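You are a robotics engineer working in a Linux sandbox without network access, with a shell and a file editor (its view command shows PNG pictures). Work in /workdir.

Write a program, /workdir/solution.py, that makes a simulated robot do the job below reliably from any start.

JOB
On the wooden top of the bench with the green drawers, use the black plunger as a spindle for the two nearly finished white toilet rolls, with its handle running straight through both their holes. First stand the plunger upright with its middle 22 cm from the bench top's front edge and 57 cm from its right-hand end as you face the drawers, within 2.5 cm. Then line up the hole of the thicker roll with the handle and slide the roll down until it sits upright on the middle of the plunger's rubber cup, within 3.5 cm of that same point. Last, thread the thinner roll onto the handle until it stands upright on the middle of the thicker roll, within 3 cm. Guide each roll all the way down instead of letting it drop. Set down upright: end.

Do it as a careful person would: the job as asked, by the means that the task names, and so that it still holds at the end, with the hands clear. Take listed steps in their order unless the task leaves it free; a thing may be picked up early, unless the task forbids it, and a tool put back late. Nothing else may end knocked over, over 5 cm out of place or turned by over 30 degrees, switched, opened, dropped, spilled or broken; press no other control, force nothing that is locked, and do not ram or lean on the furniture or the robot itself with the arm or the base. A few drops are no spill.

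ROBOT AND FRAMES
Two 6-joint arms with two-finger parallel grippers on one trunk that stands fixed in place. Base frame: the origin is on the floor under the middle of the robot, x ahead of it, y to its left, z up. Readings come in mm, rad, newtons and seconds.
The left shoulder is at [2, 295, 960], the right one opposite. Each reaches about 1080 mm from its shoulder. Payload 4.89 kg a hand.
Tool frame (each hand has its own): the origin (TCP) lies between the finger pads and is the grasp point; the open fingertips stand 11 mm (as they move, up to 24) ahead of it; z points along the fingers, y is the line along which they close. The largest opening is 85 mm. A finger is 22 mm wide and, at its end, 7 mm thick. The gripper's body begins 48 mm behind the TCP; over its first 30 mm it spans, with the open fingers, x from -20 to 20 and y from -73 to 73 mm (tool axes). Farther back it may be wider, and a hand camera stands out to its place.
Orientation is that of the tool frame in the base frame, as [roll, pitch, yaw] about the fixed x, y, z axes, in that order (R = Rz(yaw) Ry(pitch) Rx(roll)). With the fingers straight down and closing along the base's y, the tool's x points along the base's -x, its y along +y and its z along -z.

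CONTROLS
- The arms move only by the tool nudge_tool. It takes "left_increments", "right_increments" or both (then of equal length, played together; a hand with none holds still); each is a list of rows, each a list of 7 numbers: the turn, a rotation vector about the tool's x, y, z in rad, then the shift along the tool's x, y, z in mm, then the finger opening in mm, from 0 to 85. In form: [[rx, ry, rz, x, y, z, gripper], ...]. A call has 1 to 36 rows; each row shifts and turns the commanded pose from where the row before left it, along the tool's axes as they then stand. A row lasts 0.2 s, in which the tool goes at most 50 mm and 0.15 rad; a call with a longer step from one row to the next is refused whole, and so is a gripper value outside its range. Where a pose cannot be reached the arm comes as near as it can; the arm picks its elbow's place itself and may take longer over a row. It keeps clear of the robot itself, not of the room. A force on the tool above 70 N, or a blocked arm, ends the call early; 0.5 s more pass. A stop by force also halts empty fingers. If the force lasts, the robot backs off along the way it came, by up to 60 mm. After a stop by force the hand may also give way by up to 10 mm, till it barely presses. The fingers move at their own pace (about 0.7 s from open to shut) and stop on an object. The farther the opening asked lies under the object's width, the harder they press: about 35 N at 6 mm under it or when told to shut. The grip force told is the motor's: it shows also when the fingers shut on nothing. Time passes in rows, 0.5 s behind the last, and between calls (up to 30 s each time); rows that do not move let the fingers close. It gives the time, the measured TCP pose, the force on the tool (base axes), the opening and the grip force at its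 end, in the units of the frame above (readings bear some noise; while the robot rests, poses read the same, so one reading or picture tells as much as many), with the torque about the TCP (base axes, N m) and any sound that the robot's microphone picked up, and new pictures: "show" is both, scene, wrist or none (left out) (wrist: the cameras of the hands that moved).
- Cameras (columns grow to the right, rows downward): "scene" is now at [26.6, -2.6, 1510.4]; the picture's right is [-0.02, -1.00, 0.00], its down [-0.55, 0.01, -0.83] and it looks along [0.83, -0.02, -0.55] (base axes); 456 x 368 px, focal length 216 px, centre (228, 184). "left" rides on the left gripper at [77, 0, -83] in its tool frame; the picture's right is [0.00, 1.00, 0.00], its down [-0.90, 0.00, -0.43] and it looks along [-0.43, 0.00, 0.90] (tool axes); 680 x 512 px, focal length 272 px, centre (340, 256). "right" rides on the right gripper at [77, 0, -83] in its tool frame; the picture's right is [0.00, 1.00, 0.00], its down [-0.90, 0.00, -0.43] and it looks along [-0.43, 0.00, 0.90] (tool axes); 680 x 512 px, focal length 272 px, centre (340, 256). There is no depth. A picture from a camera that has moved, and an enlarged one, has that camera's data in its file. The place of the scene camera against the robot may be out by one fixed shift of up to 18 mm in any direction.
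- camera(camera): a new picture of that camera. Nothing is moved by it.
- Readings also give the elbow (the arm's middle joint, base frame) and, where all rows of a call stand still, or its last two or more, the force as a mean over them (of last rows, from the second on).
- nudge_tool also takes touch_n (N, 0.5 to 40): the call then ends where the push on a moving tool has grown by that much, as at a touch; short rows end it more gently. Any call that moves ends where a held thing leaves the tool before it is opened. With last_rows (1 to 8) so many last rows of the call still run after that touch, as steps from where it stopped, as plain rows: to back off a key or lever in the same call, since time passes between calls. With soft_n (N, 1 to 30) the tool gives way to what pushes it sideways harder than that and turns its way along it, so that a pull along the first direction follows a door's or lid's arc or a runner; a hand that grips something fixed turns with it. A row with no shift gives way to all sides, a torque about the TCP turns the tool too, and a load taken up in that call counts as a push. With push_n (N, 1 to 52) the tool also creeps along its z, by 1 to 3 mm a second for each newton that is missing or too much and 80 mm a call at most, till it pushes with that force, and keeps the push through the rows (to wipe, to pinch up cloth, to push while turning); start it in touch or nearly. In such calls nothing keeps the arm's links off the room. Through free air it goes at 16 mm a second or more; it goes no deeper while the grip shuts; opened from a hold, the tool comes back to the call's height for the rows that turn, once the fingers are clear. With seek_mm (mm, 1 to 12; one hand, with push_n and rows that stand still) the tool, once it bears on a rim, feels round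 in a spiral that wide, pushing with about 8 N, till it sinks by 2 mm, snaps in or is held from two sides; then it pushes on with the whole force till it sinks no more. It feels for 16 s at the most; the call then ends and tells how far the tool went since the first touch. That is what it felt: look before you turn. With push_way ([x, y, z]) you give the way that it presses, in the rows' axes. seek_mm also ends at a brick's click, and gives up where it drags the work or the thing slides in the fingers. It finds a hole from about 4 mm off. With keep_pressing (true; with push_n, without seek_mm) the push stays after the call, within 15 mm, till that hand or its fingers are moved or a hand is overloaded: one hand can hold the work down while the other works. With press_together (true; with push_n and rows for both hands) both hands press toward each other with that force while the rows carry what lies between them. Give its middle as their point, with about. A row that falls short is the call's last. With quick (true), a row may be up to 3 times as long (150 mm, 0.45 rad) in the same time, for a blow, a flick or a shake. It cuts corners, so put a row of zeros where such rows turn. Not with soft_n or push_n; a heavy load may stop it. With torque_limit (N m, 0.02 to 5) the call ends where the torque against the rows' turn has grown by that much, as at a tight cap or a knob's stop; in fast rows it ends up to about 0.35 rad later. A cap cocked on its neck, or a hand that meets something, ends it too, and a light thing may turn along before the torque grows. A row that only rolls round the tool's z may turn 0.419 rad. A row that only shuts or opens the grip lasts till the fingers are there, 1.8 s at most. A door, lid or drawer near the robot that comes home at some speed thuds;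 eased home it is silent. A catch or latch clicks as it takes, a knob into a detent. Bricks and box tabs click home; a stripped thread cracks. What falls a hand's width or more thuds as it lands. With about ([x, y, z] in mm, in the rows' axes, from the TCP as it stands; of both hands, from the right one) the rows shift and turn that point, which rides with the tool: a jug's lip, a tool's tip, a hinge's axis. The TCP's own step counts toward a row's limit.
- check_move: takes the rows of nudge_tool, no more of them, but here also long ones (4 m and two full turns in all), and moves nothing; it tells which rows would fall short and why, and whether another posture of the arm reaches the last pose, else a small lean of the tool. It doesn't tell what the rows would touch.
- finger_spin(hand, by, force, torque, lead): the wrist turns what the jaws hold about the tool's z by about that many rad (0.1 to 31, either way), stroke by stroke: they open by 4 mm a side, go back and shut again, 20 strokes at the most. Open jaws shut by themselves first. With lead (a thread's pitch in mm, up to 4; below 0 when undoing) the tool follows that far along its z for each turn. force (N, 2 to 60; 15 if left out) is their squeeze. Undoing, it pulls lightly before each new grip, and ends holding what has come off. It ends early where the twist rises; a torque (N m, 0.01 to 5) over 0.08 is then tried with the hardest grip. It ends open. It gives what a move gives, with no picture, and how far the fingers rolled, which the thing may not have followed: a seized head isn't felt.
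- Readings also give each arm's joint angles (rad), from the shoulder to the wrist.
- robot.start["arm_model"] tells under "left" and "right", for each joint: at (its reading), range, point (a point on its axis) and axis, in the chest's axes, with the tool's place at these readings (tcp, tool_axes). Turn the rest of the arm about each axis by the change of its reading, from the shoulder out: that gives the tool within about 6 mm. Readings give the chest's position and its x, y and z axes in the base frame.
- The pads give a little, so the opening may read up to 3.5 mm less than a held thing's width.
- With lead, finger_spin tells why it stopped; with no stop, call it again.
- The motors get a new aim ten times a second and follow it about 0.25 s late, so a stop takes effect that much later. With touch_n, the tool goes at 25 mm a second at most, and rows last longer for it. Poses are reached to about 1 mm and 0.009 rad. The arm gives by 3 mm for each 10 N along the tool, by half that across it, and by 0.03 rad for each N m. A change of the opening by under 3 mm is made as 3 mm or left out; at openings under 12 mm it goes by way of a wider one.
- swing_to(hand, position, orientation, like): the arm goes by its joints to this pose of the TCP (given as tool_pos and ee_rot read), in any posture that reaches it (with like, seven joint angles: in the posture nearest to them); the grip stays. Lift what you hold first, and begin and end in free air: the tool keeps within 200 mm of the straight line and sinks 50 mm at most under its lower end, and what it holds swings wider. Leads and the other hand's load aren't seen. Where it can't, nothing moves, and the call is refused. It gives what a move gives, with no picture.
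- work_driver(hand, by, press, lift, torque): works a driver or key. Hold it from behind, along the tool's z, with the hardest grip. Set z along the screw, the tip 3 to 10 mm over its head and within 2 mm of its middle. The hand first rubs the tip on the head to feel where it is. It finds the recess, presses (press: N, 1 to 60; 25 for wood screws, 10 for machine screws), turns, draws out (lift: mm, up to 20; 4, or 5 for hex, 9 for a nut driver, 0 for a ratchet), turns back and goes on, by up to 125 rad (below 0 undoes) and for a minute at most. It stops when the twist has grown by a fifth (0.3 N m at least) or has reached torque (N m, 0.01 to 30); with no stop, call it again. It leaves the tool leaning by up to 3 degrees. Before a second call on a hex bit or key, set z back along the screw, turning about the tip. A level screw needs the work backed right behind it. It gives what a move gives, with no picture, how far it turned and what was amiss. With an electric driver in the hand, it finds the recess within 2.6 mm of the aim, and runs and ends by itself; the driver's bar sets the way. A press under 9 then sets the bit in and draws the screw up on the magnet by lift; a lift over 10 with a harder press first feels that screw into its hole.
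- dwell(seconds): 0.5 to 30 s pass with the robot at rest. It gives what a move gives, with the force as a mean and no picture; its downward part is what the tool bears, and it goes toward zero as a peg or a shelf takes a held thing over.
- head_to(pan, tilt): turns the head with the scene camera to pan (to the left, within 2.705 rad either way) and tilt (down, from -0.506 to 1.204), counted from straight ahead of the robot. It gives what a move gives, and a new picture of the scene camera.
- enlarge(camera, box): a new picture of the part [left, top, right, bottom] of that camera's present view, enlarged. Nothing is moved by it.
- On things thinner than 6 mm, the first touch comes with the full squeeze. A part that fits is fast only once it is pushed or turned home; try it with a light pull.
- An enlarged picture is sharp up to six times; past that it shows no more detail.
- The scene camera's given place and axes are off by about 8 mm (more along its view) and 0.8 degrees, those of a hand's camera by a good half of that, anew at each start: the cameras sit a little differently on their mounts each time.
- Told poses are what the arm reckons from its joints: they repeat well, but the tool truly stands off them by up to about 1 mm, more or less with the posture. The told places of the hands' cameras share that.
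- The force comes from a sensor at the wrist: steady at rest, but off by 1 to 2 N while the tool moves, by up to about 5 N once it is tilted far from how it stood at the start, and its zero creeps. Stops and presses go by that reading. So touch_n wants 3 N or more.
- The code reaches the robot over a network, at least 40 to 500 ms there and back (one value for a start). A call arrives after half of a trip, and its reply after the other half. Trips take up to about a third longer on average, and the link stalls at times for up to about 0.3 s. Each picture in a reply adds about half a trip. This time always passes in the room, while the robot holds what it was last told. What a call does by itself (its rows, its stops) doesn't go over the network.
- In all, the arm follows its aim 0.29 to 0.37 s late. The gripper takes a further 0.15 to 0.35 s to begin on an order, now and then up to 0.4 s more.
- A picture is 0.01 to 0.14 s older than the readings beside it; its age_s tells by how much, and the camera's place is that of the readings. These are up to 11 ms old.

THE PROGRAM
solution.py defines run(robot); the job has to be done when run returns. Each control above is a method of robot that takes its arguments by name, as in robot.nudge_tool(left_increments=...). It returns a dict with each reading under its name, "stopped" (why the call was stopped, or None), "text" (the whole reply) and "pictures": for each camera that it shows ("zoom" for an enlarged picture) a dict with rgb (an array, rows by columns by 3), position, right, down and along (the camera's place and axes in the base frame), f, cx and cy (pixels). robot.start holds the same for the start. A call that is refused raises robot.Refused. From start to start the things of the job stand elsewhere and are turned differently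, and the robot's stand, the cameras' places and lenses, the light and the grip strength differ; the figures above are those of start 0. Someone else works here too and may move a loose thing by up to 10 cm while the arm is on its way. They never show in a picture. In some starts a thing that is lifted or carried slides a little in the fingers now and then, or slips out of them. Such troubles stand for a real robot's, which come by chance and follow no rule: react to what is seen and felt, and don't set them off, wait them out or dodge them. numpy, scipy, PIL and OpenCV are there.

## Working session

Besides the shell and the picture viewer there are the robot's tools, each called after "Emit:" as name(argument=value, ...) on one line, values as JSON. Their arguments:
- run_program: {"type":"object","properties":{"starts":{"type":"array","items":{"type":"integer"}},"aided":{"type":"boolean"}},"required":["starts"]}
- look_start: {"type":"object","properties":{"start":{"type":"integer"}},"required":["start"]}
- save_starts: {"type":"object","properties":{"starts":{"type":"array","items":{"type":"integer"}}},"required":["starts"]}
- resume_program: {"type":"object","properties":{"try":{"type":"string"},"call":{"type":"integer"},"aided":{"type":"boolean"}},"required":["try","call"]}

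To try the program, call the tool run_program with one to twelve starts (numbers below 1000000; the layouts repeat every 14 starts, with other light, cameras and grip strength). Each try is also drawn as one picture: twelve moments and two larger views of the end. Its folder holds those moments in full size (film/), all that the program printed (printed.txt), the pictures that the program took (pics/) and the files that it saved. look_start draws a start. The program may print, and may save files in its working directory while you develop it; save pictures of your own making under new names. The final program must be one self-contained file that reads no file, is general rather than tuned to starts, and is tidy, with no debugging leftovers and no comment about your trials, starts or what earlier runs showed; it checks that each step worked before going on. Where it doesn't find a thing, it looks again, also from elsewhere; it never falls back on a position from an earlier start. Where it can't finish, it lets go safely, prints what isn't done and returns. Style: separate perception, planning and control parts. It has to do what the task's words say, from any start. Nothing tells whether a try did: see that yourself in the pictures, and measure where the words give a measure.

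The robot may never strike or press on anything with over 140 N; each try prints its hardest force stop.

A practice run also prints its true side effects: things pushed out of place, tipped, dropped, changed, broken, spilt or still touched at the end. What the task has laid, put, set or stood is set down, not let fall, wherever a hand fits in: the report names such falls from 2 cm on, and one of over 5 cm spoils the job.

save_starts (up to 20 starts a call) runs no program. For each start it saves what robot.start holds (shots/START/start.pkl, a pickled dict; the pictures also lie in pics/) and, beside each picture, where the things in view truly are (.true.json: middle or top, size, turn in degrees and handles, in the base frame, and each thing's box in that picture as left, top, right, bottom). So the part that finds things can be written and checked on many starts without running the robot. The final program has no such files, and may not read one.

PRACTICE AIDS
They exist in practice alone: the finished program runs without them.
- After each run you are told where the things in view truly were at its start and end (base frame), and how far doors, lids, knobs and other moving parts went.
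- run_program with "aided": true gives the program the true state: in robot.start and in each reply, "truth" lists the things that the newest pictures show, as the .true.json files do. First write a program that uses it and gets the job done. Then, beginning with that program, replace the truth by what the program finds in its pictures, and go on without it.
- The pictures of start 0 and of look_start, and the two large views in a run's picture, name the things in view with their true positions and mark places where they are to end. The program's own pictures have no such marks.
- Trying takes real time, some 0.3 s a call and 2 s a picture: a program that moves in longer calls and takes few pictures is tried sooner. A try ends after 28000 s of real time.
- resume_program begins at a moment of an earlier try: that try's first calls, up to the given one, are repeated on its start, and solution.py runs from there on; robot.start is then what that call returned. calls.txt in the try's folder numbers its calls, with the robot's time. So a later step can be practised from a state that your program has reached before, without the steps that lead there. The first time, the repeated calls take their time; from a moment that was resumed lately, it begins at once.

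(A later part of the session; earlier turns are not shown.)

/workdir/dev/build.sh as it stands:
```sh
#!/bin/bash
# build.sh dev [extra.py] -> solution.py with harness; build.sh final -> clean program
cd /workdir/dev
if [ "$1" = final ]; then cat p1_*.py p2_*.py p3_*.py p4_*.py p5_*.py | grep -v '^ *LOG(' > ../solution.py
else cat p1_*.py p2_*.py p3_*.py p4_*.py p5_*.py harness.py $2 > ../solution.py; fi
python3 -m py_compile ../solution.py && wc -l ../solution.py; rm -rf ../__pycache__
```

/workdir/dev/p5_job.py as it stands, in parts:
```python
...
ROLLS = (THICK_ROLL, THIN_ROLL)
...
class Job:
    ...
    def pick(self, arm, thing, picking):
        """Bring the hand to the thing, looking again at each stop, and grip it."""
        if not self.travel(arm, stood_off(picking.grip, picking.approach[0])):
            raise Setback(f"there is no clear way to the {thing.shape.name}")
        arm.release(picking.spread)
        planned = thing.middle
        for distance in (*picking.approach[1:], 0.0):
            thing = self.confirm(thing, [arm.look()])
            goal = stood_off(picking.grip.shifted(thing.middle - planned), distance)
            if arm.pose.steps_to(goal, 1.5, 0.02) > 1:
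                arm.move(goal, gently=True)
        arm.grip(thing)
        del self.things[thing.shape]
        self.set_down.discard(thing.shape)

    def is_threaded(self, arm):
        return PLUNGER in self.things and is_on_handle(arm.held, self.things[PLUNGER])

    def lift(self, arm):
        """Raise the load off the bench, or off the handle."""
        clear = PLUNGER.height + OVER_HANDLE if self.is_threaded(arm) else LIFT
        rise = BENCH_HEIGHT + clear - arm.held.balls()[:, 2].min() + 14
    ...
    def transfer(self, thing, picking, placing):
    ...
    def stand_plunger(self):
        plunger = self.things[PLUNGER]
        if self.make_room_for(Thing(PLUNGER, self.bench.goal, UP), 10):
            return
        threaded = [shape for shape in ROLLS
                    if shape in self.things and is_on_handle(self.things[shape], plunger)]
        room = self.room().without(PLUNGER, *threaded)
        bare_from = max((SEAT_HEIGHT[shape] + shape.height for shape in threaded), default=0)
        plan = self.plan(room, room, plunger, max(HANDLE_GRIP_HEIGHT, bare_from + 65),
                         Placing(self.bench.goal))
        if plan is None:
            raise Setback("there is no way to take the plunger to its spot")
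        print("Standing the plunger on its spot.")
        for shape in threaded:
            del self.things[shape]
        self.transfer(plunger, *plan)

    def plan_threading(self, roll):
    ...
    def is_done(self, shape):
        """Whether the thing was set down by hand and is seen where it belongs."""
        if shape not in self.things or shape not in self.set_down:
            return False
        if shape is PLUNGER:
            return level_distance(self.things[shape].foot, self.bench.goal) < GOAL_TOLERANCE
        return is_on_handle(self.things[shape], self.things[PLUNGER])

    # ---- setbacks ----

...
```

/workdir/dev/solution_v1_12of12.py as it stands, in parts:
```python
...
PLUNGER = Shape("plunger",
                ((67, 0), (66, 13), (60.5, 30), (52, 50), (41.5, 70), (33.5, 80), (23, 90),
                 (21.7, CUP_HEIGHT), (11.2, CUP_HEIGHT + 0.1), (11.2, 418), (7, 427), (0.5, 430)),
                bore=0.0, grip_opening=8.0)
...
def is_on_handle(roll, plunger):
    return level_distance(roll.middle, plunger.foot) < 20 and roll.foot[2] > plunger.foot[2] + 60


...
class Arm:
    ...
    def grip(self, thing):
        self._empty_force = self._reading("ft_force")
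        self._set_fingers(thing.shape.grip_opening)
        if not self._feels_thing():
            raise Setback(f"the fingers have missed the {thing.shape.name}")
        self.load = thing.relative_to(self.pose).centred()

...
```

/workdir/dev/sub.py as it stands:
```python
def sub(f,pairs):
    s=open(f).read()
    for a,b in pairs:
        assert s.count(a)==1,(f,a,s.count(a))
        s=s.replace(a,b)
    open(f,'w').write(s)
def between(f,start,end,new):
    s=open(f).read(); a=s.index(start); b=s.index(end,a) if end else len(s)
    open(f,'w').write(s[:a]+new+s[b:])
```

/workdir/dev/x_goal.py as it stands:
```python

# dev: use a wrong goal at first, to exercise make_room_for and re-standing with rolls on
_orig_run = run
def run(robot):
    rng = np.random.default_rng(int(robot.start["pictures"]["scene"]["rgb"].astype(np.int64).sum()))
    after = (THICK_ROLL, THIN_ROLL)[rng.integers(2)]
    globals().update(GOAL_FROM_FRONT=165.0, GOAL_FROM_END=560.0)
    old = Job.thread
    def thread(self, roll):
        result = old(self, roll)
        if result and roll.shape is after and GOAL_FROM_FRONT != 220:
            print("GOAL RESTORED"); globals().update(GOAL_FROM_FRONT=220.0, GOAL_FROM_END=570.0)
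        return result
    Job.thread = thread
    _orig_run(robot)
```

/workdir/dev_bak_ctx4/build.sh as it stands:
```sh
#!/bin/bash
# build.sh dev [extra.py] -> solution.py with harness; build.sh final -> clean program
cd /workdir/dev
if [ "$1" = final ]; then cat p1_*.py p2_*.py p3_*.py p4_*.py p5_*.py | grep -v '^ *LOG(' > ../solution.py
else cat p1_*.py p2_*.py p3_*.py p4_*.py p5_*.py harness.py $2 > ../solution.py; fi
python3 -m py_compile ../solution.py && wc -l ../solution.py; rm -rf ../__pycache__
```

```bash
cd /workdir; sed -n '/GOAL RESTORED/,$p' runs/023_start4/log.txt | grep "confirm\|>>>\|plan\|held" | cut -c1-190; echo; sed -n '/GOAL RESTORED/,$p' runs/023_start206/log.txt | grep "confirm pl\|>>>\|plan\|held pl" | cut -c1-190 | head -24; cd dev; python3 show.py ../runs/023_start4 3 520 186 188 190 2>&1 | tail -3; cat show.py
```

```text
[326s #165] >>> GOAL RESTORED
[355s #179] >>> Standing the plunger on its spot.
[355s #179] plan  {'plan': ('left', array([ 794.,  -10., 1239.]), array([ 0.74, -0.2 , -0.64]), 85.0, array([849.,  -1., 860.]), -45)}
[367s #182] confirm plunger [ 799.5  -12.9 1075. ] lean 0.0 ERR [ 5.5 -2.9  0. ] tilt 0 {'match': 0.43, 'colour': 0.0}
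[369s #184] confirm plunger [ 799.5  -12.9 1075. ] lean 0.0 ERR [ 5.5 -2.9  0. ] tilt 0 {'match': 0.44, 'colour': 0.0}
[370s #186] confirm plunger [ 799.2  -12.9 1075. ] lean 0.0 ERR [ 5.2 -2.9  0. ] tilt 0 {'match': 0.41, 'colour': 0.0}
[372s #188] confirm plunger [ 796.3  -11.9 1075. ] lean 0.0 ERR [ 2.3 -1.9  0. ] tilt 0 {'match': 0.41, 'colour': 0.0}
[374s #190] confirm plunger [ 793.6  -11.1 1075. ] lean 0.0 ERR [-0.4 -1.1  0. ] tilt 0 {'match': 0.35, 'colour': 0.0}
[374s #190] >>> Setback: the plunger is no longer where it was.
[412s #207] >>> Standing the plunger on its spot.
[412s #207] plan  {'plan': ('left', array([ 794.,  -10., 1239.]), array([ 0.66, -0.38, -0.64]), 85.0, array([849.,  -1., 860.]), -45)}
[423s #210] confirm plunger [ 797.5  -13.4 1075. ] lean 0.0 ERR [ 3.5 -3.4  0. ] tilt 0 {'match': 0.44, 'colour': 0.0}
[425s #212] confirm plunger [ 796.8  -12.7 1075. ] lean 0.0 ERR [ 2.8 -2.7  0. ] tilt 0 {'match': 0.44, 'colour': 0.0}
[427s #214] confirm plunger [ 798.6  -14.2 1075. ] lean 0.0 ERR [ 4.6 -4.2  0. ] tilt 0 {'match': 0.41, 'colour': 0.0}
[429s #216] confirm plunger [ 796.6  -12.7 1075. ] lean 0.0 ERR [ 2.6 -2.7  0. ] tilt 0 {'match': 0.43, 'colour': 0.0}
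[431s #218] confirm plunger [ 794.5  -11.6 1075. ] lean 0.0 ERR [ 0.5 -1.6  0. ] tilt 0 {'match': 0.37, 'colour': 0.0}
[431s #218] >>> Setback: the plunger is no longer where it was.
[469s #235] >>> Standing the plunger on its spot.
[469s #235] plan  {'plan': ('right', array([ 794.,  -10., 1239.]), array([ 0.74,  0.2 , -0.64]), 85.0, array([849.,  -1., 860.]), 45)}
[480s #238] confirm plunger [ 797.5   -9.2 1075. ] lean 0.0 ERR [3.5 0.8 0. ] tilt 0 {'match': 0.47, 'colour': 0.0}
[483s #240] confirm plunger [ 796.    -9.6 1075. ] lean 0.0 ERR [2.  0.4 0. ] tilt 0 {'match': 0.46, 'colour': 0.0}
[484s #242] confirm plunger [ 795.7   -9.6 1075. ] lean 0.0 ERR [1.7 0.4 0. ] tilt 0 {'match': 0.44, 'colour': 0.0}
[486s #244] confirm plunger [ 794.5  -10.1 1075. ] lean 0.0 ERR [ 0.5 -0.1  0. ] tilt 0 {'match': 0.4, 'colour': 0.0}
[488s #246] confirm plunger [ 792.5  -10.1 1075. ] lean 0.0 ERR [-1.5 -0.1  0. ] tilt 0 {'match': 0.37, 'colour': 0.0}
[498s #253] held plunger [ 849.4    0.5 1131.5] lean 0.7 ERR [0.4 0.5 1.5] tilt 0 {'match': 0.38}
[510s #256] held plunger [ 848.5    0.7 1077.6] lean 0.6 ERR [-1.5 -0.3  2.6] tilt 0 {'match': 0.41}
[548s #272] >>> Done: the plunger stands 1 mm from its spot, with both rolls on it.

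[278s #144] >>> GOAL RESTORED
[303s #157] >>> Standing the plunger on its spot.
[303s #157] plan  {'plan': ('left', array([ 743.,   89., 1139.]), array([ 0.74, -0.2 , -0.64]), 85.0, array([799.,  99., 860.]), -15)}
[315s #160] confirm plunger [ 745.4   89.  1075. ] lean 0.0 ERR [1.4 0.  0. ] tilt 0 {'match': 0.46, 'colour': 0.0}
[317s #162] confirm plunger [ 756.4   86.  1075. ] lean 0.0 ERR [12.4 -3.   0. ] tilt 0 {'match': 0.4, 'colour': 0.0}
[318s #164] confirm plunger [ 755.6   86.  1075. ] lean 0.0 ERR [11.6 -3.   0. ] tilt 0 {'match': 0.38, 'colour': 0.0}
[320s #166] confirm plunger [ 747.8   88.3 1075. ] lean 0.0 ERR [ 3.8 -0.7  0. ] tilt 0 {'match': 0.43, 'colour': 0.0}
[322s #168] confirm plunger [ 746.6   88.6 1075. ] lean 0.0 ERR [ 2.6 -0.4  0. ] tilt 0 {'match': 0.36, 'colour': -0.0}
[322s #168] >>> Setback: the plunger is no longer where it was.
[358s #184] >>> Standing the plunger on its spot.
[358s #184] plan  {'plan': ('left', array([ 743.,   89., 1139.]), array([ 0.82, -0.22, -0.53]), 85.0, array([799.,  98., 860.]), -15)}
[370s #187] confirm plunger [ 748.    88.3 1075. ] lean 0.0 ERR [ 4.  -0.7  0. ] tilt 0 {'match': 0.53, 'colour': 0.0}
[372s #189] confirm plunger [ 748.7   88.3 1075. ] lean 0.0 ERR [ 4.7 -0.7  0. ] tilt 0 {'match': 0.55, 'colour': 0.0}
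[374s #191] confirm plunger [ 747.4   88.6 1075. ] lean 0.0 ERR [ 3.4 -0.4  0. ] tilt 0 {'match': 0.52, 'colour': 0.0}
[376s #193] confirm plunger [ 747.4   88.6 1075. ] lean 0.0 ERR [ 3.4 -0.4  0. ] tilt 0 {'match': 0.49, 'colour': 0.0}
[377s #195] confirm plunger [ 746.8   88.9 1075. ] lean 0.0 ERR [ 2.8 -0.1  0. ] tilt 0 {'match': 0.4, 'colour': 0.0}
[385s #201] held plunger [ 794.9   99.6 1129.6] lean 0.3 ERR [-1.1  0.6 -0.4] tilt 1 {'match': 0.51}
[394s #204] held plunger [ 793.3   99.  1073.4] lean 0.2 ERR [-0.7  1.  -1.6] tilt 0 {'match': 0.52}
[426s #219] >>> Threading the thinner roll.
[426s #219] plan  {'plan': ('left', array([666., -71., 932.]), array([ 0.66, -0.38, -0.64]), 85.0, array([ 792.,   97., 1074.]), -15)}
[450s #233] confirm plunger [ 792.6   96.6 1075. ] lean 0.0 ERR [-0.4 -0.4  0. ] tilt 0 {'match': 0.61, 'colour': 0.33}
[460s #238] confirm plunger [ 793.4   97.1 1075. ] lean 0.0 ERR [0.4 0.1 0. ] tilt 0 {'match': 0.61, 'colour': 0.33}
[505s #262] >>> Done: the plunger stands 6 mm from its spot, with both rolls on it.
from rec import *
# show.py run cols width n1 n2 ... : pictures of these calls with the next logged fits
r=Rec(sys.argv[1]); ims=[]
for n in map(int,sys.argv[4:]):
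    v=r.view(n); th=r.logged(n) or r.logged(n+1); im=draw(v,th); cv2.putText(im,str(n),(10,40),0,1.3,(255,0,0),3); ims.append(im)
mont.mont(ims,cols=int(sys.argv[2]),w=int(sys.argv[3]))
```

```bash
cd /workdir/dev; python3 - <<'EOF'
from sub import sub
sub('p5_job.py',[
('''        arm.grip(thing)
        del self.things[thing.shape]
        self.set_down.discard(thing.shape)

''','''        arm.grip(thing)
        for shape in (thing.shape, *(self.threaded_rolls() if thing.shape is PLUNGER else ())):
            del self.things[shape]
        self.set_down.discard(thing.shape)

    def threaded_rolls(self):
        return [shape for shape in ROLLS
                if shape in self.things and is_on_handle(self.things[shape], self.things[PLUNGER])]

'''),
('''        threaded = [shape for shape in ROLLS
                    if shape in self.things and is_on_handle(self.things[shape], plunger)]
''','''        threaded = self.threaded_rolls()
'''),
('''        for shape in threaded:
            del self.things[shape]
        self.transfer(plunger, *plan)
''','''        self.transfer(plunger, *plan)
'''),
('''        return is_on_handle(self.things[shape], self.things[PLUNGER])

    # ---- setbacks''','''        return shape in self.threaded_rolls()

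    # ---- setbacks'''),
])
EOF
grep -n '.\{101,\}' p[1-5]_*.py | grep -v 'LOG('; ./build.sh dev x_goal.py
```

```text
1810 ../solution.py
```

Emit:
run_program(starts=[206,4], aided=true)

```text
start 206: the program ran to its end; ended at 459 s after 243 calls; force stops 0; side effects: none; picture: runs/024_start206/film.png
truly, at the start (base frame, mm): plunger middle [730.0, 290.0, 1075.0], turned 180.0 degrees; care bench top [869.0, 700.0, 860.0], turned -90.0 degrees; toilet roll middle [634.0, -250.0, 909.0], turned -90.0 degrees; roll end middle [680.0, 50.0, 910.0], turned 180.0 degrees
truly, at the end (base frame, mm): plunger middle [797.0, 99.0, 1075.0], turned 143.0 degrees; care bench top [869.0, 700.0, 860.0], turned -90.0 degrees; toilet roll middle [798.0, 100.0, 1025.0], turned -91.0 degrees; roll end middle [797.0, 99.0, 1124.0], turned -180.0 degrees
truly, parts that move: sanitiser box start button slides from 0 (shut) to 3 (open) mm: -0 at the start, -0 to -0 on the way, -0 at the end; face steamer switch slides from 0 (shut) to 16 (open) mm: 0 at the start, 0 to 0 on the way, 0 at the end; sanitiser box lid turns from 0 (shut) to 105 (open) degrees: -0 at the start, -0 to -0 on the way, -0 at the end; gifts drawer slides from 0 (shut) to 350 (open) mm: 0 at the start, 0 to 0 on the way, 0 at the end; curling wand switch slides from 0 (shut) to 26 (open) mm: 0 at the start, 0 to 0 on the way, 0 at the end; water alarm cover turns from 0 (shut) to 110 (open) degrees: -0 at the start, -0 to -0 on the way, -0 at the end; water alarm test button slides from 0 (shut) to 3 (open) mm: -0 at the start, -0 to -0 on the way, -0 at the end; battery tester test button slides from 0 (shut) to 3 (open) mm: -0 at the start, -0 to -0 on the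 way, -0 at the end
[34s #18] Standing the thinner roll on a free spot.
[99s #53] Standing the plunger on its spot.
[127s #67] The plunger has slid down in the fingers.
[175s #90] Threading the thicker roll.
[189s #97] Setback: the thicker roll is no longer where it was.
[224s #113] Threading the thicker roll.
[284s #152] GOAL RESTORED
[309s #165] Standing the plunger on its spot.
[379s #200] Threading the thinner roll.
[459s #243] Done: the plunger stands 2 mm from its spot, with both rolls on it.

start 4: the program ran to its end; ended at 455 s after 225 calls; force stops 0; side effects: none; picture: runs/024_start4/film.png
truly, at the start (base frame, mm): plunger middle [796.0, 177.0, 1075.0], turned 21.0 degrees; care bench top [919.0, 600.0, 860.0], turned -90.0 degrees; toilet roll middle [746.0, -252.0, 909.0], turned -46.0 degrees; roll end middle [730.0, -50.0, 910.0], turned 180.0 degrees
truly, at the end (base frame, mm): plunger middle [848.0, 0.0, 1075.0], turned 50.0 degrees; care bench top [919.0, 600.0, 860.0], turned -90.0 degrees; toilet roll middle [849.0, 1.0, 1025.0], turned -16.0 degrees; roll end middle [846.0, -2.0, 1124.0], turned -162.0 degrees
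truly, parts that move: sanitiser box start button slides from 0 (shut) to 3 (open) mm: -0 at the start, -0 to -0 on the way, -0 at the end; face steamer switch slides from 0 (shut) to 16 (open) mm: 0 at the start, 0 to 0 on the way, 0 at the end; water alarm test button slides from 0 (shut) to 3 (open) mm: -0 at the start, -0 to -0 on the way, -0 at the end; water alarm cover turns from 0 (shut) to 110 (open) degrees: -0 at the start, -0 to -0 on the way, -0 at the end; sanitiser box lid turns from 0 (shut) to 105 (open) degrees: -0 at the start, -0 to -0 on the way, -0 at the end; curling wand switch slides from 0 (shut) to 26 (open) mm: 0 at the start, 0 to 0 on the way, 0 at the end; gifts drawer slides from 0 (shut) to 350 (open) mm: 0 at the start, 0 to 0 on the way, 0 at the end; main breaker turns from 0 (shut) to 60 (open) degrees: 60 at the start, 60 to 60 on the way, 60 at the end
[36s #18] Standing the thinner roll on a free spot.
[108s #54] Standing the plunger on its spot.
[185s #90] Threading the thicker roll.
[272s #136] Threading the thinner roll.
[327s #166] GOAL RESTORED
[355s #180] Standing the plunger on its spot.
[385s #198] Setback: it isn't clear how the plunger sits in the fingers.
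[455s #225] Done: the plunger stands 1 mm from its spot, with both rolls on it.
```

```bash
cd /workdir; sed -n '/GOAL RESTORED/,$p' runs/024_start4/log.txt | grep "confirm\|>>>\|plan\|held" | cut -c1-190; sed -n '/GOAL RESTORED/,$p' runs/024_start206/log.txt | grep "confirm pl\|>>>\|held pl" | cut -c1-190 | head -12; cd dev; python3 show.py ../runs/024_start4 2 680 197 198 2>&1 | tail -3
```

```text
[327s #166] >>> GOAL RESTORED
[355s #180] >>> Standing the plunger on its spot.
[355s #180] plan  {'plan': ('right', array([ 794.,   -9., 1239.]), array([ 0.74,  0.2 , -0.64]), 85.0, array([849.,  -1., 860.]), 45)}
[367s #183] confirm plunger [ 805.5   -6.3 1075. ] lean 0.0 ERR [11.5  2.7  0. ] tilt 0 {'match': 0.6, 'colour': 0.0}
[369s #185] confirm plunger [ 801.5   -7.3 1075. ] lean 0.0 ERR [7.5 1.7 0. ] tilt 0 {'match': 0.63, 'colour': 0.0}
[371s #187] confirm plunger [ 801.2   -7.3 1075. ] lean 0.0 ERR [7.2 1.7 0. ] tilt 0 {'match': 0.62, 'colour': 0.0}
[373s #189] confirm plunger [ 798.5   -8.1 1075. ] lean 0.0 ERR [4.5 0.9 0. ] tilt 0 {'match': 0.61, 'colour': 0.0}
[374s #191] confirm plunger [ 796.9   -8.4 1075. ] lean 0.0 ERR [2.9 0.6 0. ] tilt 0 {'match': 0.62, 'colour': 0.0}
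[385s #198] held plunger [ 843.9   -6.5 1131.3] lean 1.3 ERR [-4.1 -2.5  0.3] tilt 0 {'match': 0.37}
[385s #198] >>> Setback: it isn't clear how the plunger sits in the fingers.
[385s #200] held plunger [ 843.1   -7.  1132.2] lean 1.4 ERR [-4.9 -4.   1.2] tilt 0 {'match': 0.37}
[398s #204] held plunger [ 849.2   -1.  1130.1] lean 0.3 ERR [-4.8 -3.   1.1] tilt 2 {'match': 0.4}
[410s #207] held plunger [ 844.8   -3.4 1079.2] lean 0.9 ERR [-7.2 -5.4  2.2] tilt 1 {'match': 0.34}
[455s #225] >>> Done: the plunger stands 1 mm from its spot, with both rolls on it.
[284s #152] >>> GOAL RESTORED
[309s #165] >>> Standing the plunger on its spot.
[320s #168] confirm plunger [ 742.1   89.6 1075. ] lean 0.0 ERR [1.1 0.6 0. ] tilt 0 {'match': 0.58, 'colour': -0.04}
[322s #170] confirm plunger [ 741.8   89.9 1075. ] lean 0.0 ERR [0.8 0.9 0. ] tilt 0 {'match': 0.61, 'colour': 0.0}
[324s #172] confirm plunger [ 740.8   90.2 1075. ] lean 0.0 ERR [-0.2  1.2  0. ] tilt 0 {'match': 0.61, 'colour': -0.05}
[326s #174] confirm plunger [ 743.1   89.4 1075. ] lean 0.0 ERR [2.1 0.4 0. ] tilt 0 {'match': 0.64, 'colour': -0.03}
[327s #176] confirm plunger [ 742.    89.7 1075. ] lean 0.0 ERR [1.  0.7 0. ] tilt 0 {'match': 0.6, 'colour': -0.02}
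[335s #182] held plunger [ 798.    98.8 1131.3] lean 0.0 ERR [ 1.  -0.2  0.3] tilt 0 {'match': 0.46}
[346s #185] held plunger [ 796.9   99.7 1075.6] lean 0.0 ERR [-0.1  0.7  0.6] tilt 0 {'match': 0.47}
[379s #200] >>> Threading the thinner roll.
[404s #214] confirm plunger [ 796.8   99.6 1075. ] lean 0.0 ERR [-0.2  0.6  0. ] tilt 0 {'match': 0.6, 'colour': 0.36}
[414s #219] confirm plunger [ 796.5   99.3 1075. ] lean 0.0 ERR [-0.5  0.3  0. ] tilt 0 {'match': 0.6, 'colour': 0.36}
```

View /workdir/pics/m.png

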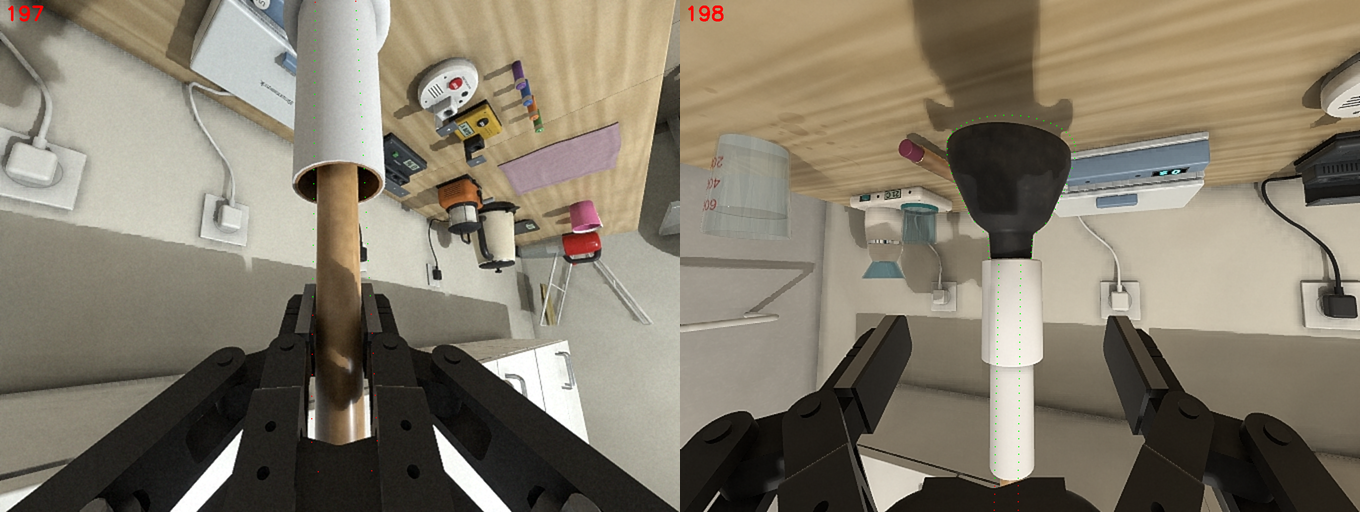

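```bash
cd /workdir/dev; ./build.sh final; grep -n "LOG\|pickle\|open(\|truth" ../solution.py; grep -c '.\{101,\}' ../solution.py; grep -n "^ *#" ../solution.py | grep -v "====" | cut -c1-140; cp ../solution.py solution_v2.py
```

```text
1739 ../solution.py
0
22:# Geometry: the job's measures, the things and the hand
229:# Perception: cameras, the bench, the things and the clutter
235:# Straight edges of one half of the open gripper as its camera sees them (tool frame).
247:# Edge matches: enough to confirm what is known, enough to tell something new, and beyond doubt.
590:        # Once it has slid down to the bench, the cup trails behind and the handle leans any way.
696:        # The rim of a clear vessel hardly shows, so tall things count as taller and wider.
724:# Planning: reach, clearance, routes, grips and places
727:# The furniture round the bench top, in the bench's own axes.
1157:# Control: the arms
1301:# The job
1304:# Viewpoints as (arm, from the front edge, from the right end, height, heading, dip).
1334:    # ---- moving about ----
1366:    # ---- looking ----
1435:    # ---- taking and placing ----
1543:            # Each further touch counts for more against the height that the cameras tell.
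1555:                # The thinner roll can be pressed into the other one's hole with hardly any force.
1577:    # ---- the steps ----
1666:    # ---- setbacks ----
```

Emit:
run_program(starts=[300,301,302,303,304,305,306,307,308,309,310,311])

```text
start 300: the program ran to its end; ended at 387 s after 168 calls; force stops 0; side effects: none; picture: runs/025_start300/film.png
truly, at the start (base frame, mm): plunger middle [730.0, 190.0, 1075.0], turned 180.0 degrees; care bench top [869.0, 600.0, 860.0], turned -90.0 degrees; toilet roll middle [823.0, -232.0, 909.0], turned 107.0 degrees; roll end middle [680.0, -50.0, 910.0], turned 180.0 degrees; battery middle [760.0, 390.0, 885.0], turned 180.0 degrees
truly, at the end (base frame, mm): plunger middle [805.0, -5.0, 1075.0], turned 160.0 degrees; care bench top [869.0, 600.0, 860.0], turned -90.0 degrees; toilet roll middle [803.0, -4.0, 1025.0], turned 148.0 degrees; roll end middle [802.0, -6.0, 1124.0], turned 179.0 degrees
truly, parts that move: sanitiser box start button slides from 0 (shut) to 3 (open) mm: -0 at the start, -0 to -0 on the way, -0 at the end; face steamer switch slides from 0 (shut) to 16 (open) mm: 0 at the start, 0 to 0 on the way, 0 at the end; sanitiser box lid turns from 0 (shut) to 105 (open) degrees: -0 at the start, -0 to -0 on the way, -0 at the end; water alarm cover turns from 0 (shut) to 110 (open) degrees: -0 at the start, -0 to -0 on the way, -0 at the end; water alarm test button slides from 0 (shut) to 3 (open) mm: -0 at the start, -0 to -0 on the way, -0 at the end; battery tester test button slides from 0 (shut) to 3 (open) mm: -0 at the start, -0 to -0 on the way, -0 at the end; battery tester cover turns from 0 (shut) to 110 (open) degrees: -0 at the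 start, -0 to -0 on the way, -0 at the end; curling wand switch slides from 0 (shut) to 26 (open) mm: 0 at the start, 0 to 0 on the way, 0 at the end
Standing the plunger on its spot.
The plunger has slid down in the fingers.
Setback: the plunger keeps touching something.
Threading the thicker roll.
Threading the thinner roll.
Done: the plunger stands 6 mm from its spot, with both rolls on it.

start 301: the program ran to its end; ended at 294 s after 145 calls; force stops 0; side effects: none; picture: runs/025_start301/film.png
truly, at the start (base frame, mm): plunger middle [730.0, 240.0, 1075.0], turned -180.0 degrees; care bench top [869.0, 650.0, 860.0], turned -90.0 degrees; toilet roll middle [672.0, -338.0, 909.0], turned 96.0 degrees; roll end middle [680.0, 0.0, 910.0], turned -180.0 degrees
truly, at the end (base frame, mm): plunger middle [802.0, 48.0, 1075.0], turned 165.0 degrees; care bench top [869.0, 650.0, 860.0], turned -90.0 degrees; toilet roll middle [801.0, 48.0, 1025.0], turned 128.0 degrees; roll end middle [801.0, 47.0, 1124.0], turned -165.0 degrees
truly, parts that move: sanitiser box start button slides from 0 (shut) to 3 (open) mm: -0 at the start, -0 to -0 on the way, -0 at the end; face steamer switch slides from 0 (shut) to 16 (open) mm: 0 at the start, 0 to 0 on the way, 0 at the end; sanitiser box lid turns from 0 (shut) to 105 (open) degrees: -0 at the start, -0 to -0 on the way, -0 at the end; water alarm cover turns from 0 (shut) to 110 (open) degrees: -0 at the start, -0 to -0 on the way, -0 at the end; water alarm test button slides from 0 (shut) to 3 (open) mm: -0 at the start, -0 to -0 on the way, -0 at the end; curling wand switch slides from 0 (shut) to 26 (open) mm: 0 at the start, 0 to 0 on the way, 0 at the end;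 battery tester test button slides from 0 (shut) to 3 (open) mm: -0 at the start, -0 to -0 on the way, -0 at the end; gifts drawer slides from 0 (shut) to 350 (open) mm: 0 at the start, 0 to 0 on the way, 0 at the end
Standing the plunger on its spot.
Threading the thicker roll.
Threading the thinner roll.
Done: the plunger stands 2 mm from its spot, with both rolls on it.

start 302: the program ran to its end; ended at 271 s after 146 calls; force stops 0; side effects: none; picture: runs/025_start302/film.png
truly, at the start (base frame, mm): plunger middle [780.0, 190.0, 1075.0], turned 180.0 degrees; care bench top [919.0, 600.0, 860.0], turned -90.0 degrees; toilet roll middle [856.0, -283.0, 909.0], turned -68.0 degrees; roll end middle [746.0, -63.0, 910.0], turned -91.0 degrees
truly, at the end (base frame, mm): plunger middle [849.0, -2.0, 1075.0], turned 165.0 degrees; care bench top [919.0, 600.0, 860.0], turned -90.0 degrees; toilet roll middle [847.0, -1.0, 1025.0], turned -8.0 degrees; roll end middle [848.0, -3.0, 1124.0], turned -91.0 degrees
truly, parts that move: sanitiser box start button slides from 0 (shut) to 3 (open) mm: -0 at the start, -0 to -0 on the way, -0 at the end; face steamer switch slides from 0 (shut) to 16 (open) mm: 0 at the start, 0 to 0 on the way, 0 at the end; sanitiser box lid turns from 0 (shut) to 105 (open) degrees: -0 at the start, -0 to -0 on the way, -0 at the end; water alarm cover turns from 0 (shut) to 110 (open) degrees: -0 at the start, -0 to -0 on the way, -0 at the end; water alarm test button slides from 0 (shut) to 3 (open) mm: -0 at the start, -0 to -0 on the way, -0 at the end; curling wand switch slides from 0 (shut) to 26 (open) mm: 0 at the start, 0 to 0 on the way, 0 at the end; battery tester test button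 slides from 0 (shut) to 3 (open) mm: -0 at the start, -0 to -0 on the way, -0 at the end; gifts drawer slides from 0 (shut) to 350 (open) mm: 0 at the start, 0 to 0 on the way, 0 at the end
Standing the plunger on its spot.
Threading the thicker roll.
Threading the thinner roll.
Done: the plunger stands 1 mm from its spot, with both rolls on it.

start 303: the program ran to its end; ended at 280 s after 151 calls; force stops 0; side effects: none; picture: runs/025_start303/film.png
truly, at the start (base frame, mm): plunger middle [730.0, 240.0, 1075.0], turned -180.0 degrees; care bench top [869.0, 650.0, 860.0], turned -90.0 degrees; toilet roll middle [651.0, -247.0, 909.0], turned 91.0 degrees; roll end middle [668.0, -1.0, 910.0], turned -43.0 degrees
truly, at the end (base frame, mm): plunger middle [804.0, 50.0, 1075.0], turned 165.0 degrees; care bench top [869.0, 650.0, 860.0], turned -90.0 degrees; toilet roll middle [801.0, 48.0, 1025.0], turned 122.0 degrees; roll end middle [803.0, 50.0, 1124.0], turned -28.0 degrees
truly, parts that move: sanitiser box start button slides from 0 (shut) to 3 (open) mm: -0 at the start, -0 to -0 on the way, -0 at the end; face steamer switch slides from 0 (shut) to 16 (open) mm: 0 at the start, 0 to 0 on the way, 0 at the end; curling wand switch slides from 0 (shut) to 26 (open) mm: 0 at the start, 0 to 0 on the way, 0 at the end; sanitiser box lid turns from 0 (shut) to 105 (open) degrees: -0 at the start, -0 to -0 on the way, -0 at the end; water alarm cover turns from 0 (shut) to 110 (open) degrees: -0 at the start, -0 to -0 on the way, -0 at the end; water alarm test button slides from 0 (shut) to 3 (open) mm: -0 at the start, -0 to -0 on the way, -0 at the end; battery tester test button slides from 0 (shut) to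 3 (open) mm: -0 at the start, -0 to -0 on the way, -0 at the end; gifts drawer slides from 0 (shut) to 350 (open) mm: 0 at the start, 0 to 0 on the way, 0 at the end
Standing the plunger on its spot.
Threading the thicker roll.
Threading the thinner roll.
Done: the plunger stands 4 mm from its spot, with both rolls on it.

start 304: the program ran to its end; ended at 473 s after 202 calls; force stops 0; side effects: none; picture: runs/025_start304/film.png
truly, at the start (base frame, mm): plunger middle [730.0, 290.0, 1075.0], turned 180.0 degrees; care bench top [869.0, 700.0, 860.0], turned -90.0 degrees; toilet roll middle [634.0, -250.0, 909.0], turned -90.0 degrees; roll end middle [680.0, 50.0, 910.0], turned 180.0 degrees
truly, at the end (base frame, mm): plunger middle [803.0, 103.0, 1075.0], turned 165.0 degrees; care bench top [869.0, 700.0, 860.0], turned -90.0 degrees; toilet roll middle [807.0, 108.0, 1025.0], turned -61.0 degrees; roll end middle [801.0, 103.0, 1124.0], turned 180.0 degrees; water jug middle [760.0, -280.0, 925.0], turned -90.0 degrees
truly, parts that move: sanitiser box start button slides from 0 (shut) to 3 (open) mm: -0 at the start, -0 to -0 on the way, -0 at the end; face steamer switch slides from 0 (shut) to 16 (open) mm: 0 at the start, 0 to 0 on the way, 0 at the end; sanitiser box lid turns from 0 (shut) to 105 (open) degrees: -0 at the start, -0 to -0 on the way, -0 at the end; water alarm cover turns from 0 (shut) to 110 (open) degrees: -0 at the start, -0 to -0 on the way, -0 at the end; water alarm test button slides from 0 (shut) to 3 (open) mm: -0 at the start, -0 to -0 on the way, -0 at the end; curling wand switch slides from 0 (shut) to 26 (open) mm: 0 at the start, 0 to 0 on the way, 0 at the end; battery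 tester test button slides from 0 (shut) to 3 (open) mm: -0 at the start, -0 to -0 on the way, -0 at the end; gifts drawer slides from 0 (shut) to 350 (open) mm: 0 at the start, 0 to 0 on the way, 0 at the end
Standing the plunger on its spot.
Threading the thicker roll.
Setback: the right arm didn't arrive: it fell short.
Threading the thicker roll.
Threading the thinner roll.
Done: the plunger stands 4 mm from its spot, with both rolls on it.

start 305: the program ran to its end; ended at 355 s after 176 calls; force stops 0; side effects: none; picture: runs/025_start305/film.png
truly, at the start (base frame, mm): plunger middle [782.0, 171.0, 1075.0], turned -68.0 degrees; care bench top [919.0, 600.0, 860.0], turned -90.0 degrees; toilet roll middle [721.0, -214.0, 909.0], turned -110.0 degrees; roll end middle [730.0, -50.0, 910.0], turned 180.0 degrees
truly, at the end (base frame, mm): plunger middle [849.0, 0.0, 1075.0], turned -68.0 degrees; care bench top [919.0, 600.0, 860.0], turned -90.0 degrees; toilet roll middle [845.0, 0.0, 1025.0], turned -94.0 degrees; roll end middle [847.0, 0.0, 1124.0], turned 172.0 degrees
truly, parts that move: sanitiser box start button slides from 0 (shut) to 3 (open) mm: -0 at the start, -0 to -0 on the way, -0 at the end; face steamer switch slides from 0 (shut) to 16 (open) mm: 0 at the start, 0 to 0 on the way, 0 at the end; sanitiser box lid turns from 0 (shut) to 105 (open) degrees: -0 at the start, -0 to -0 on the way, -0 at the end; water alarm cover turns from 0 (shut) to 110 (open) degrees: -0 at the start, -0 to -0 on the way, -0 at the end; water alarm test button slides from 0 (shut) to 3 (open) mm: -0 at the start, -0 to -0 on the way, -0 at the end; battery tester test button slides from 0 (shut) to 3 (open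) mm: -0 at the start, -0 to -0 on the way, -0 at the end; curling wand switch slides from 0 (shut) to 26 (open) mm: 0 at the start, 0 to 0 on the way, 0 at the end; gifts drawer slides from 0 (shut) to 350 (open) mm: 0 at the start, 0 to 0 on the way, 0 at the end
Standing the plunger on its spot.
Threading the thicker roll.
Setback: the thicker roll is no longer where it was.
Threading the thicker roll.
Threading the thinner roll.
Done: the plunger stands 4 mm from its spot, with both rolls on it.

start 306: the program ran to its end; ended at 317 s after 166 calls; force stops 0; side effects: none; picture: runs/025_start306/film.png
truly, at the start (base frame, mm): plunger middle [730.0, 140.0, 1075.0], turned 180.0 degrees; care bench top [869.0, 550.0, 860.0], turned -90.0 degrees; toilet roll middle [664.0, -281.0, 909.0], turned -92.0 degrees; roll end middle [674.0, -91.0, 910.0], turned 61.0 degrees; battery middle [760.0, 340.0, 885.0], turned 180.0 degrees; battery middle [760.0, 390.0, 885.0], turned 180.0 degrees
truly, at the end (base frame, mm): plunger middle [795.0, -53.0, 1075.0], turned 165.0 degrees; care bench top [869.0, 550.0, 860.0], turned -90.0 degrees; toilet roll middle [797.0, -52.0, 1025.0], turned -75.0 degrees; roll end middle [795.0, -54.0, 1124.0], turned 61.0 degrees; water jug middle [760.0, -430.0, 925.0], turned -90.0 degrees; face steamer switch middle [965.0, -460.0, 875.0], slid to 0.0 (shut 0.0, open 16.0); face steamer middle [1030.0, -420.0, 955.0], turned -90.0 degrees
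truly, parts that move: sanitiser box start button slides from 0 (shut) to 3 (open) mm: -0 at the start, -0 to -0 on the way, -0 at the end; face steamer switch slides from 0 (shut) to 16 (open) mm: 0 at the start, 0 to 0 on the way, 0 at the end; sanitiser box lid turns from 0 (shut) to 105 (open) degrees: -0 at the start, -0 to -0 on the way, -0 at the end; water alarm cover turns from 0 (shut) to 110 (open) degrees: -0 at the start, -0 to -0 on the way, -0 at the end; water alarm test button slides from 0 (shut) to 3 (open) mm: -0 at the start, -0 to -0 on the way, -0 at the end; battery tester test button slides from 0 (shut) to 3 (open) mm: -0 at the start, -0 to -0 on the way, -0 at the end; battery tester cover turns from 0 (shut) to 110 (open) degrees: -0 at the start, -0 to -0 on the way, -0 at the end; curling wand switch slides from 0 (shut) to 26 (open) mm: 0 at the start, 0 to 0 on the way, 0 at the end
Standing the plunger on its spot.
Threading the thicker roll.
Setback: the thicker roll is no longer where it was.
Threading the thicker roll.
Threading the thinner roll.
Done: the plunger stands 4 mm from its spot, with both rolls on it.

start 307: the program ran to its end; ended at 273 s after 146 calls; force stops 0; side effects: none; picture: runs/025_start307/film.png
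truly, at the start (base frame, mm): plunger middle [716.0, 176.0, 1075.0], turned -85.0 degrees; care bench top [869.0, 600.0, 860.0], turned -90.0 degrees; toilet roll middle [835.0, -263.0, 909.0], turned -9.0 degrees; roll end middle [680.0, -50.0, 910.0], turned 180.0 degrees
truly, at the end (base frame, mm): plunger middle [798.0, -2.0, 1075.0], turned -86.0 degrees; care bench top [869.0, 600.0, 860.0], turned -90.0 degrees; toilet roll middle [797.0, -2.0, 1025.0], turned 52.0 degrees; roll end middle [799.0, -1.0, 1124.0], turned -180.0 degrees
truly, parts that move: sanitiser box start button slides from 0 (shut) to 3 (open) mm: -0 at the start, -0 to -0 on the way, -0 at the end; face steamer switch slides from 0 (shut) to 16 (open) mm: 0 at the start, 0 to 0 on the way, 0 at the end; sanitiser box lid turns from 0 (shut) to 105 (open) degrees: -0 at the start, -0 to -0 on the way, -0 at the end; water alarm cover turns from 0 (shut) to 110 (open) degrees: -0 at the start, -0 to -0 on the way, -0 at the end; water alarm test button slides from 0 (shut) to 3 (open) mm: -0 at the start, -0 to -0 on the way, -0 at the end; battery tester test button slides from 0 (shut) to 3 (open) mm: -0 at the start, -0 to -0 on the way, -0 at the end; curling wand switch slides from 0 (shut) to 26 (open) mm: 0 at the start, 0 to 0 on the way, 0 at the end; gifts drawer slides from 0 (shut) to 350 (open) mm: 0 at the start, 0 to 0 on the way, 0 at the end
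Standing the plunger on its spot.
Threading the thicker roll.
Threading the thinner roll.
Done: the plunger stands 2 mm from its spot, with both rolls on it.

start 308: the program ran to its end; ended at 308 s after 158 calls; force stops 0; side effects: none; picture: runs/025_start308/film.png
truly, at the start (base frame, mm): plunger middle [721.0, 256.0, 1075.0], turned 92.0 degrees; care bench top [869.0, 600.0, 860.0], turned -90.0 degrees; toilet roll middle [706.0, -263.0, 909.0], turned 135.0 degrees; roll end middle [664.0, -40.0, 910.0], turned 138.0 degrees; battery middle [760.0, 390.0, 885.0], turned 180.0 degrees
truly, at the end (base frame, mm): plunger middle [800.0, -3.0, 1075.0], turned 69.0 degrees; care bench top [869.0, 600.0, 860.0], turned -90.0 degrees; toilet roll middle [799.0, -5.0, 1025.0], turned 150.0 degrees; roll end middle [799.0, -3.0, 1124.0], turned 139.0 degrees
truly, parts that move: sanitiser box start button slides from 0 (shut) to 3 (open) mm: -0 at the start, -0 to -0 on the way, -0 at the end; face steamer switch slides from 0 (shut) to 16 (open) mm: 0 at the start, 0 to 0 on the way, 0 at the end; curling wand switch slides from 0 (shut) to 26 (open) mm: 0 at the start, 0 to 0 on the way, 0 at the end; sanitiser box lid turns from 0 (shut) to 105 (open) degrees: -0 at the start, -0 to -0 on the way, -0 at the end; water alarm cover turns from 0 (shut) to 110 (open) degrees: -0 at the start, -0 to -0 on the way, -0 at the end; water alarm test button slides from 0 (shut) to 3 (open) mm: -0 at the start, -0 to -0 on the way, -0 at the end; battery tester test button slides from 0 (shut) to 3 (open) mm: -0 at the start, -0 to -0 on the way, -0 at the end; battery tester cover turns from 0 (shut) to 110 (open) degrees: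 -0 at the start, -0 to -0 on the way, -0 at the end
Standing the plunger on its spot.
The plunger has slid down in the fingers.
Threading the thicker roll.
Threading the thinner roll.
Done: the plunger stands 2 mm from its spot, with both rolls on it.

start 309: the program ran to its end; ended at 335 s after 158 calls; force stops 0; side effects: none; picture: runs/025_start309/film.png
truly, at the start (base frame, mm): plunger middle [718.0, 189.0, 1075.0], turned 84.0 degrees; care bench top [869.0, 600.0, 860.0], turned -90.0 degrees; toilet roll middle [625.0, -212.0, 909.0], turned -32.0 degrees; roll end middle [662.0, -45.0, 910.0], turned -42.0 degrees
truly, at the end (base frame, mm): plunger middle [801.0, -1.0, 1075.0], turned 84.0 degrees; care bench top [869.0, 600.0, 860.0], turned -90.0 degrees; toilet roll middle [798.0, -1.0, 1025.0], turned -17.0 degrees; roll end middle [801.0, 1.0, 1124.0], turned -42.0 degrees
truly, parts that move: sanitiser box start button slides from 0 (shut) to 3 (open) mm: -0 at the start, -0 to -0 on the way, -0 at the end; face steamer switch slides from 0 (shut) to 16 (open) mm: 0 at the start, 0 to 0 on the way, 0 at the end; sanitiser box lid turns from 0 (shut) to 105 (open) degrees: -0 at the start, -0 to -0 on the way, -0 at the end; water alarm cover turns from 0 (shut) to 110 (open) degrees: -0 at the start, -0 to -0 on the way, -0 at the end; water alarm test button slides from 0 (shut) to 3 (open) mm: -0 at the start, -0 to -0 on the way, -0 at the end; curling wand switch slides from 0 (shut) to 26 (open) mm: 0 at the start, 0 to 0 on the way, 0 at the end; battery tester test button slides from 0 (shut) to 3 (open) mm: -0 at the start, -0 to -0 on the way, -0 at the end; gifts drawer slides from 0 (shut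) to 350 (open) mm: 0 at the start, 0 to 0 on the way, 0 at the end
Standing the plunger on its spot.
Threading the thicker roll.
Threading the thinner roll.
Done: the plunger stands 2 mm from its spot, with both rolls on it.

start 310: the program ran to its end; ended at 363 s after 195 calls; force stops 0; side effects: none; picture: runs/025_start310/film.png
truly, at the start (base frame, mm): plunger middle [730.0, 190.0, 1075.0], turned 180.0 degrees; care bench top [869.0, 600.0, 860.0], turned -90.0 degrees; toilet roll middle [649.0, -306.0, 909.0], turned -63.0 degrees; roll end middle [683.0, -39.0, 910.0], turned -68.0 degrees
truly, at the end (base frame, mm): plunger middle [801.0, -3.0, 1075.0], turned 174.0 degrees; care bench top [869.0, 600.0, 860.0], turned -90.0 degrees; toilet roll middle [801.0, -3.0, 1025.0], turned -48.0 degrees; roll end middle [800.0, -2.0, 1124.0], turned -59.0 degrees
truly, parts that move: sanitiser box start button slides from 0 (shut) to 3 (open) mm: -0 at the start, -0 to -0 on the way, -0 at the end; face steamer switch slides from 0 (shut) to 16 (open) mm: 0 at the start, 0 to 0 on the way, 0 at the end; sanitiser box lid turns from 0 (shut) to 105 (open) degrees: -0 at the start, -0 to -0 on the way, -0 at the end; water alarm cover turns from 0 (shut) to 110 (open) degrees: -0 at the start, -0 to -0 on the way, -0 at the end; water alarm test button slides from 0 (shut) to 3 (open) mm: -0 at the start, -0 to -0 on the way, -0 at the end; battery tester test button slides from 0 (shut) to 3 (open) mm: -0 at the start, -0 to -0 on the way, -0 at the end; battery tester cover turns from 0 (shut) to 110 (open) degrees: -0 at the start, -0 to -0 on the way, -0 at the end; curling wand switch slides from 0 (shut) to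 26 (open) mm: 0 at the start, 0 to 0 on the way, 0 at the end
Standing the plunger on its spot.
The plunger has slid down in the fingers.
Threading the thicker roll.
Threading the thinner roll.
Setback: the thinner roll has slipped out of the fingers.
Threading the thinner roll.
Done: the plunger stands 2 mm from its spot, with both rolls on it.

start 311: the program ran to its end; ended at 282 s after 150 calls; force stops 0; side effects: none; picture: runs/025_start311/film.png
truly, at the start (base frame, mm): plunger middle [718.0, 286.0, 1075.0], turned -2.0 degrees; care bench top [869.0, 600.0, 860.0], turned -90.0 degrees; toilet roll middle [691.0, -190.0, 909.0], turned -107.0 degrees; roll end middle [668.0, -68.0, 910.0], turned -131.0 degrees; battery middle [760.0, 390.0, 885.0], turned 180.0 degrees
truly, at the end (base frame, mm): plunger middle [798.0, -1.0, 1075.0], turned -31.0 degrees; care bench top [869.0, 600.0, 860.0], turned -90.0 degrees; toilet roll middle [800.0, -1.0, 1025.0], turned -110.0 degrees; roll end middle [796.0, -1.0, 1124.0], turned -130.0 degrees
truly, parts that move: sanitiser box start button slides from 0 (shut) to 3 (open) mm: -0 at the start, -0 to -0 on the way, -0 at the end; face steamer switch slides from 0 (shut) to 16 (open) mm: 0 at the start, 0 to 0 on the way, 0 at the end; sanitiser box lid turns from 0 (shut) to 105 (open) degrees: -0 at the start, -0 to -0 on the way, -0 at the end; water alarm cover turns from 0 (shut) to 110 (open) degrees: -0 at the start, -0 to -0 on the way, -0 at the end; water alarm test button slides from 0 (shut) to 3 (open) mm: -0 at the start, -0 to -0 on the way, -0 at the end; battery tester test button slides from 0 (shut) to 3 (open) mm: -0 at the start, -0 to -0 on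 the way, -0 at the end; battery tester cover turns from 0 (shut) to 110 (open) degrees: -0 at the start, -0 to -0 on the way, -0 at the end; curling wand switch slides from 0 (shut) to 26 (open) mm: 0 at the start, 0 to 0 on the way, 0 at the end
Standing the plunger on its spot.
Threading the thicker roll.
Threading the thinner roll.
Done: the plunger stands 1 mm from its spot, with both rolls on it.
```

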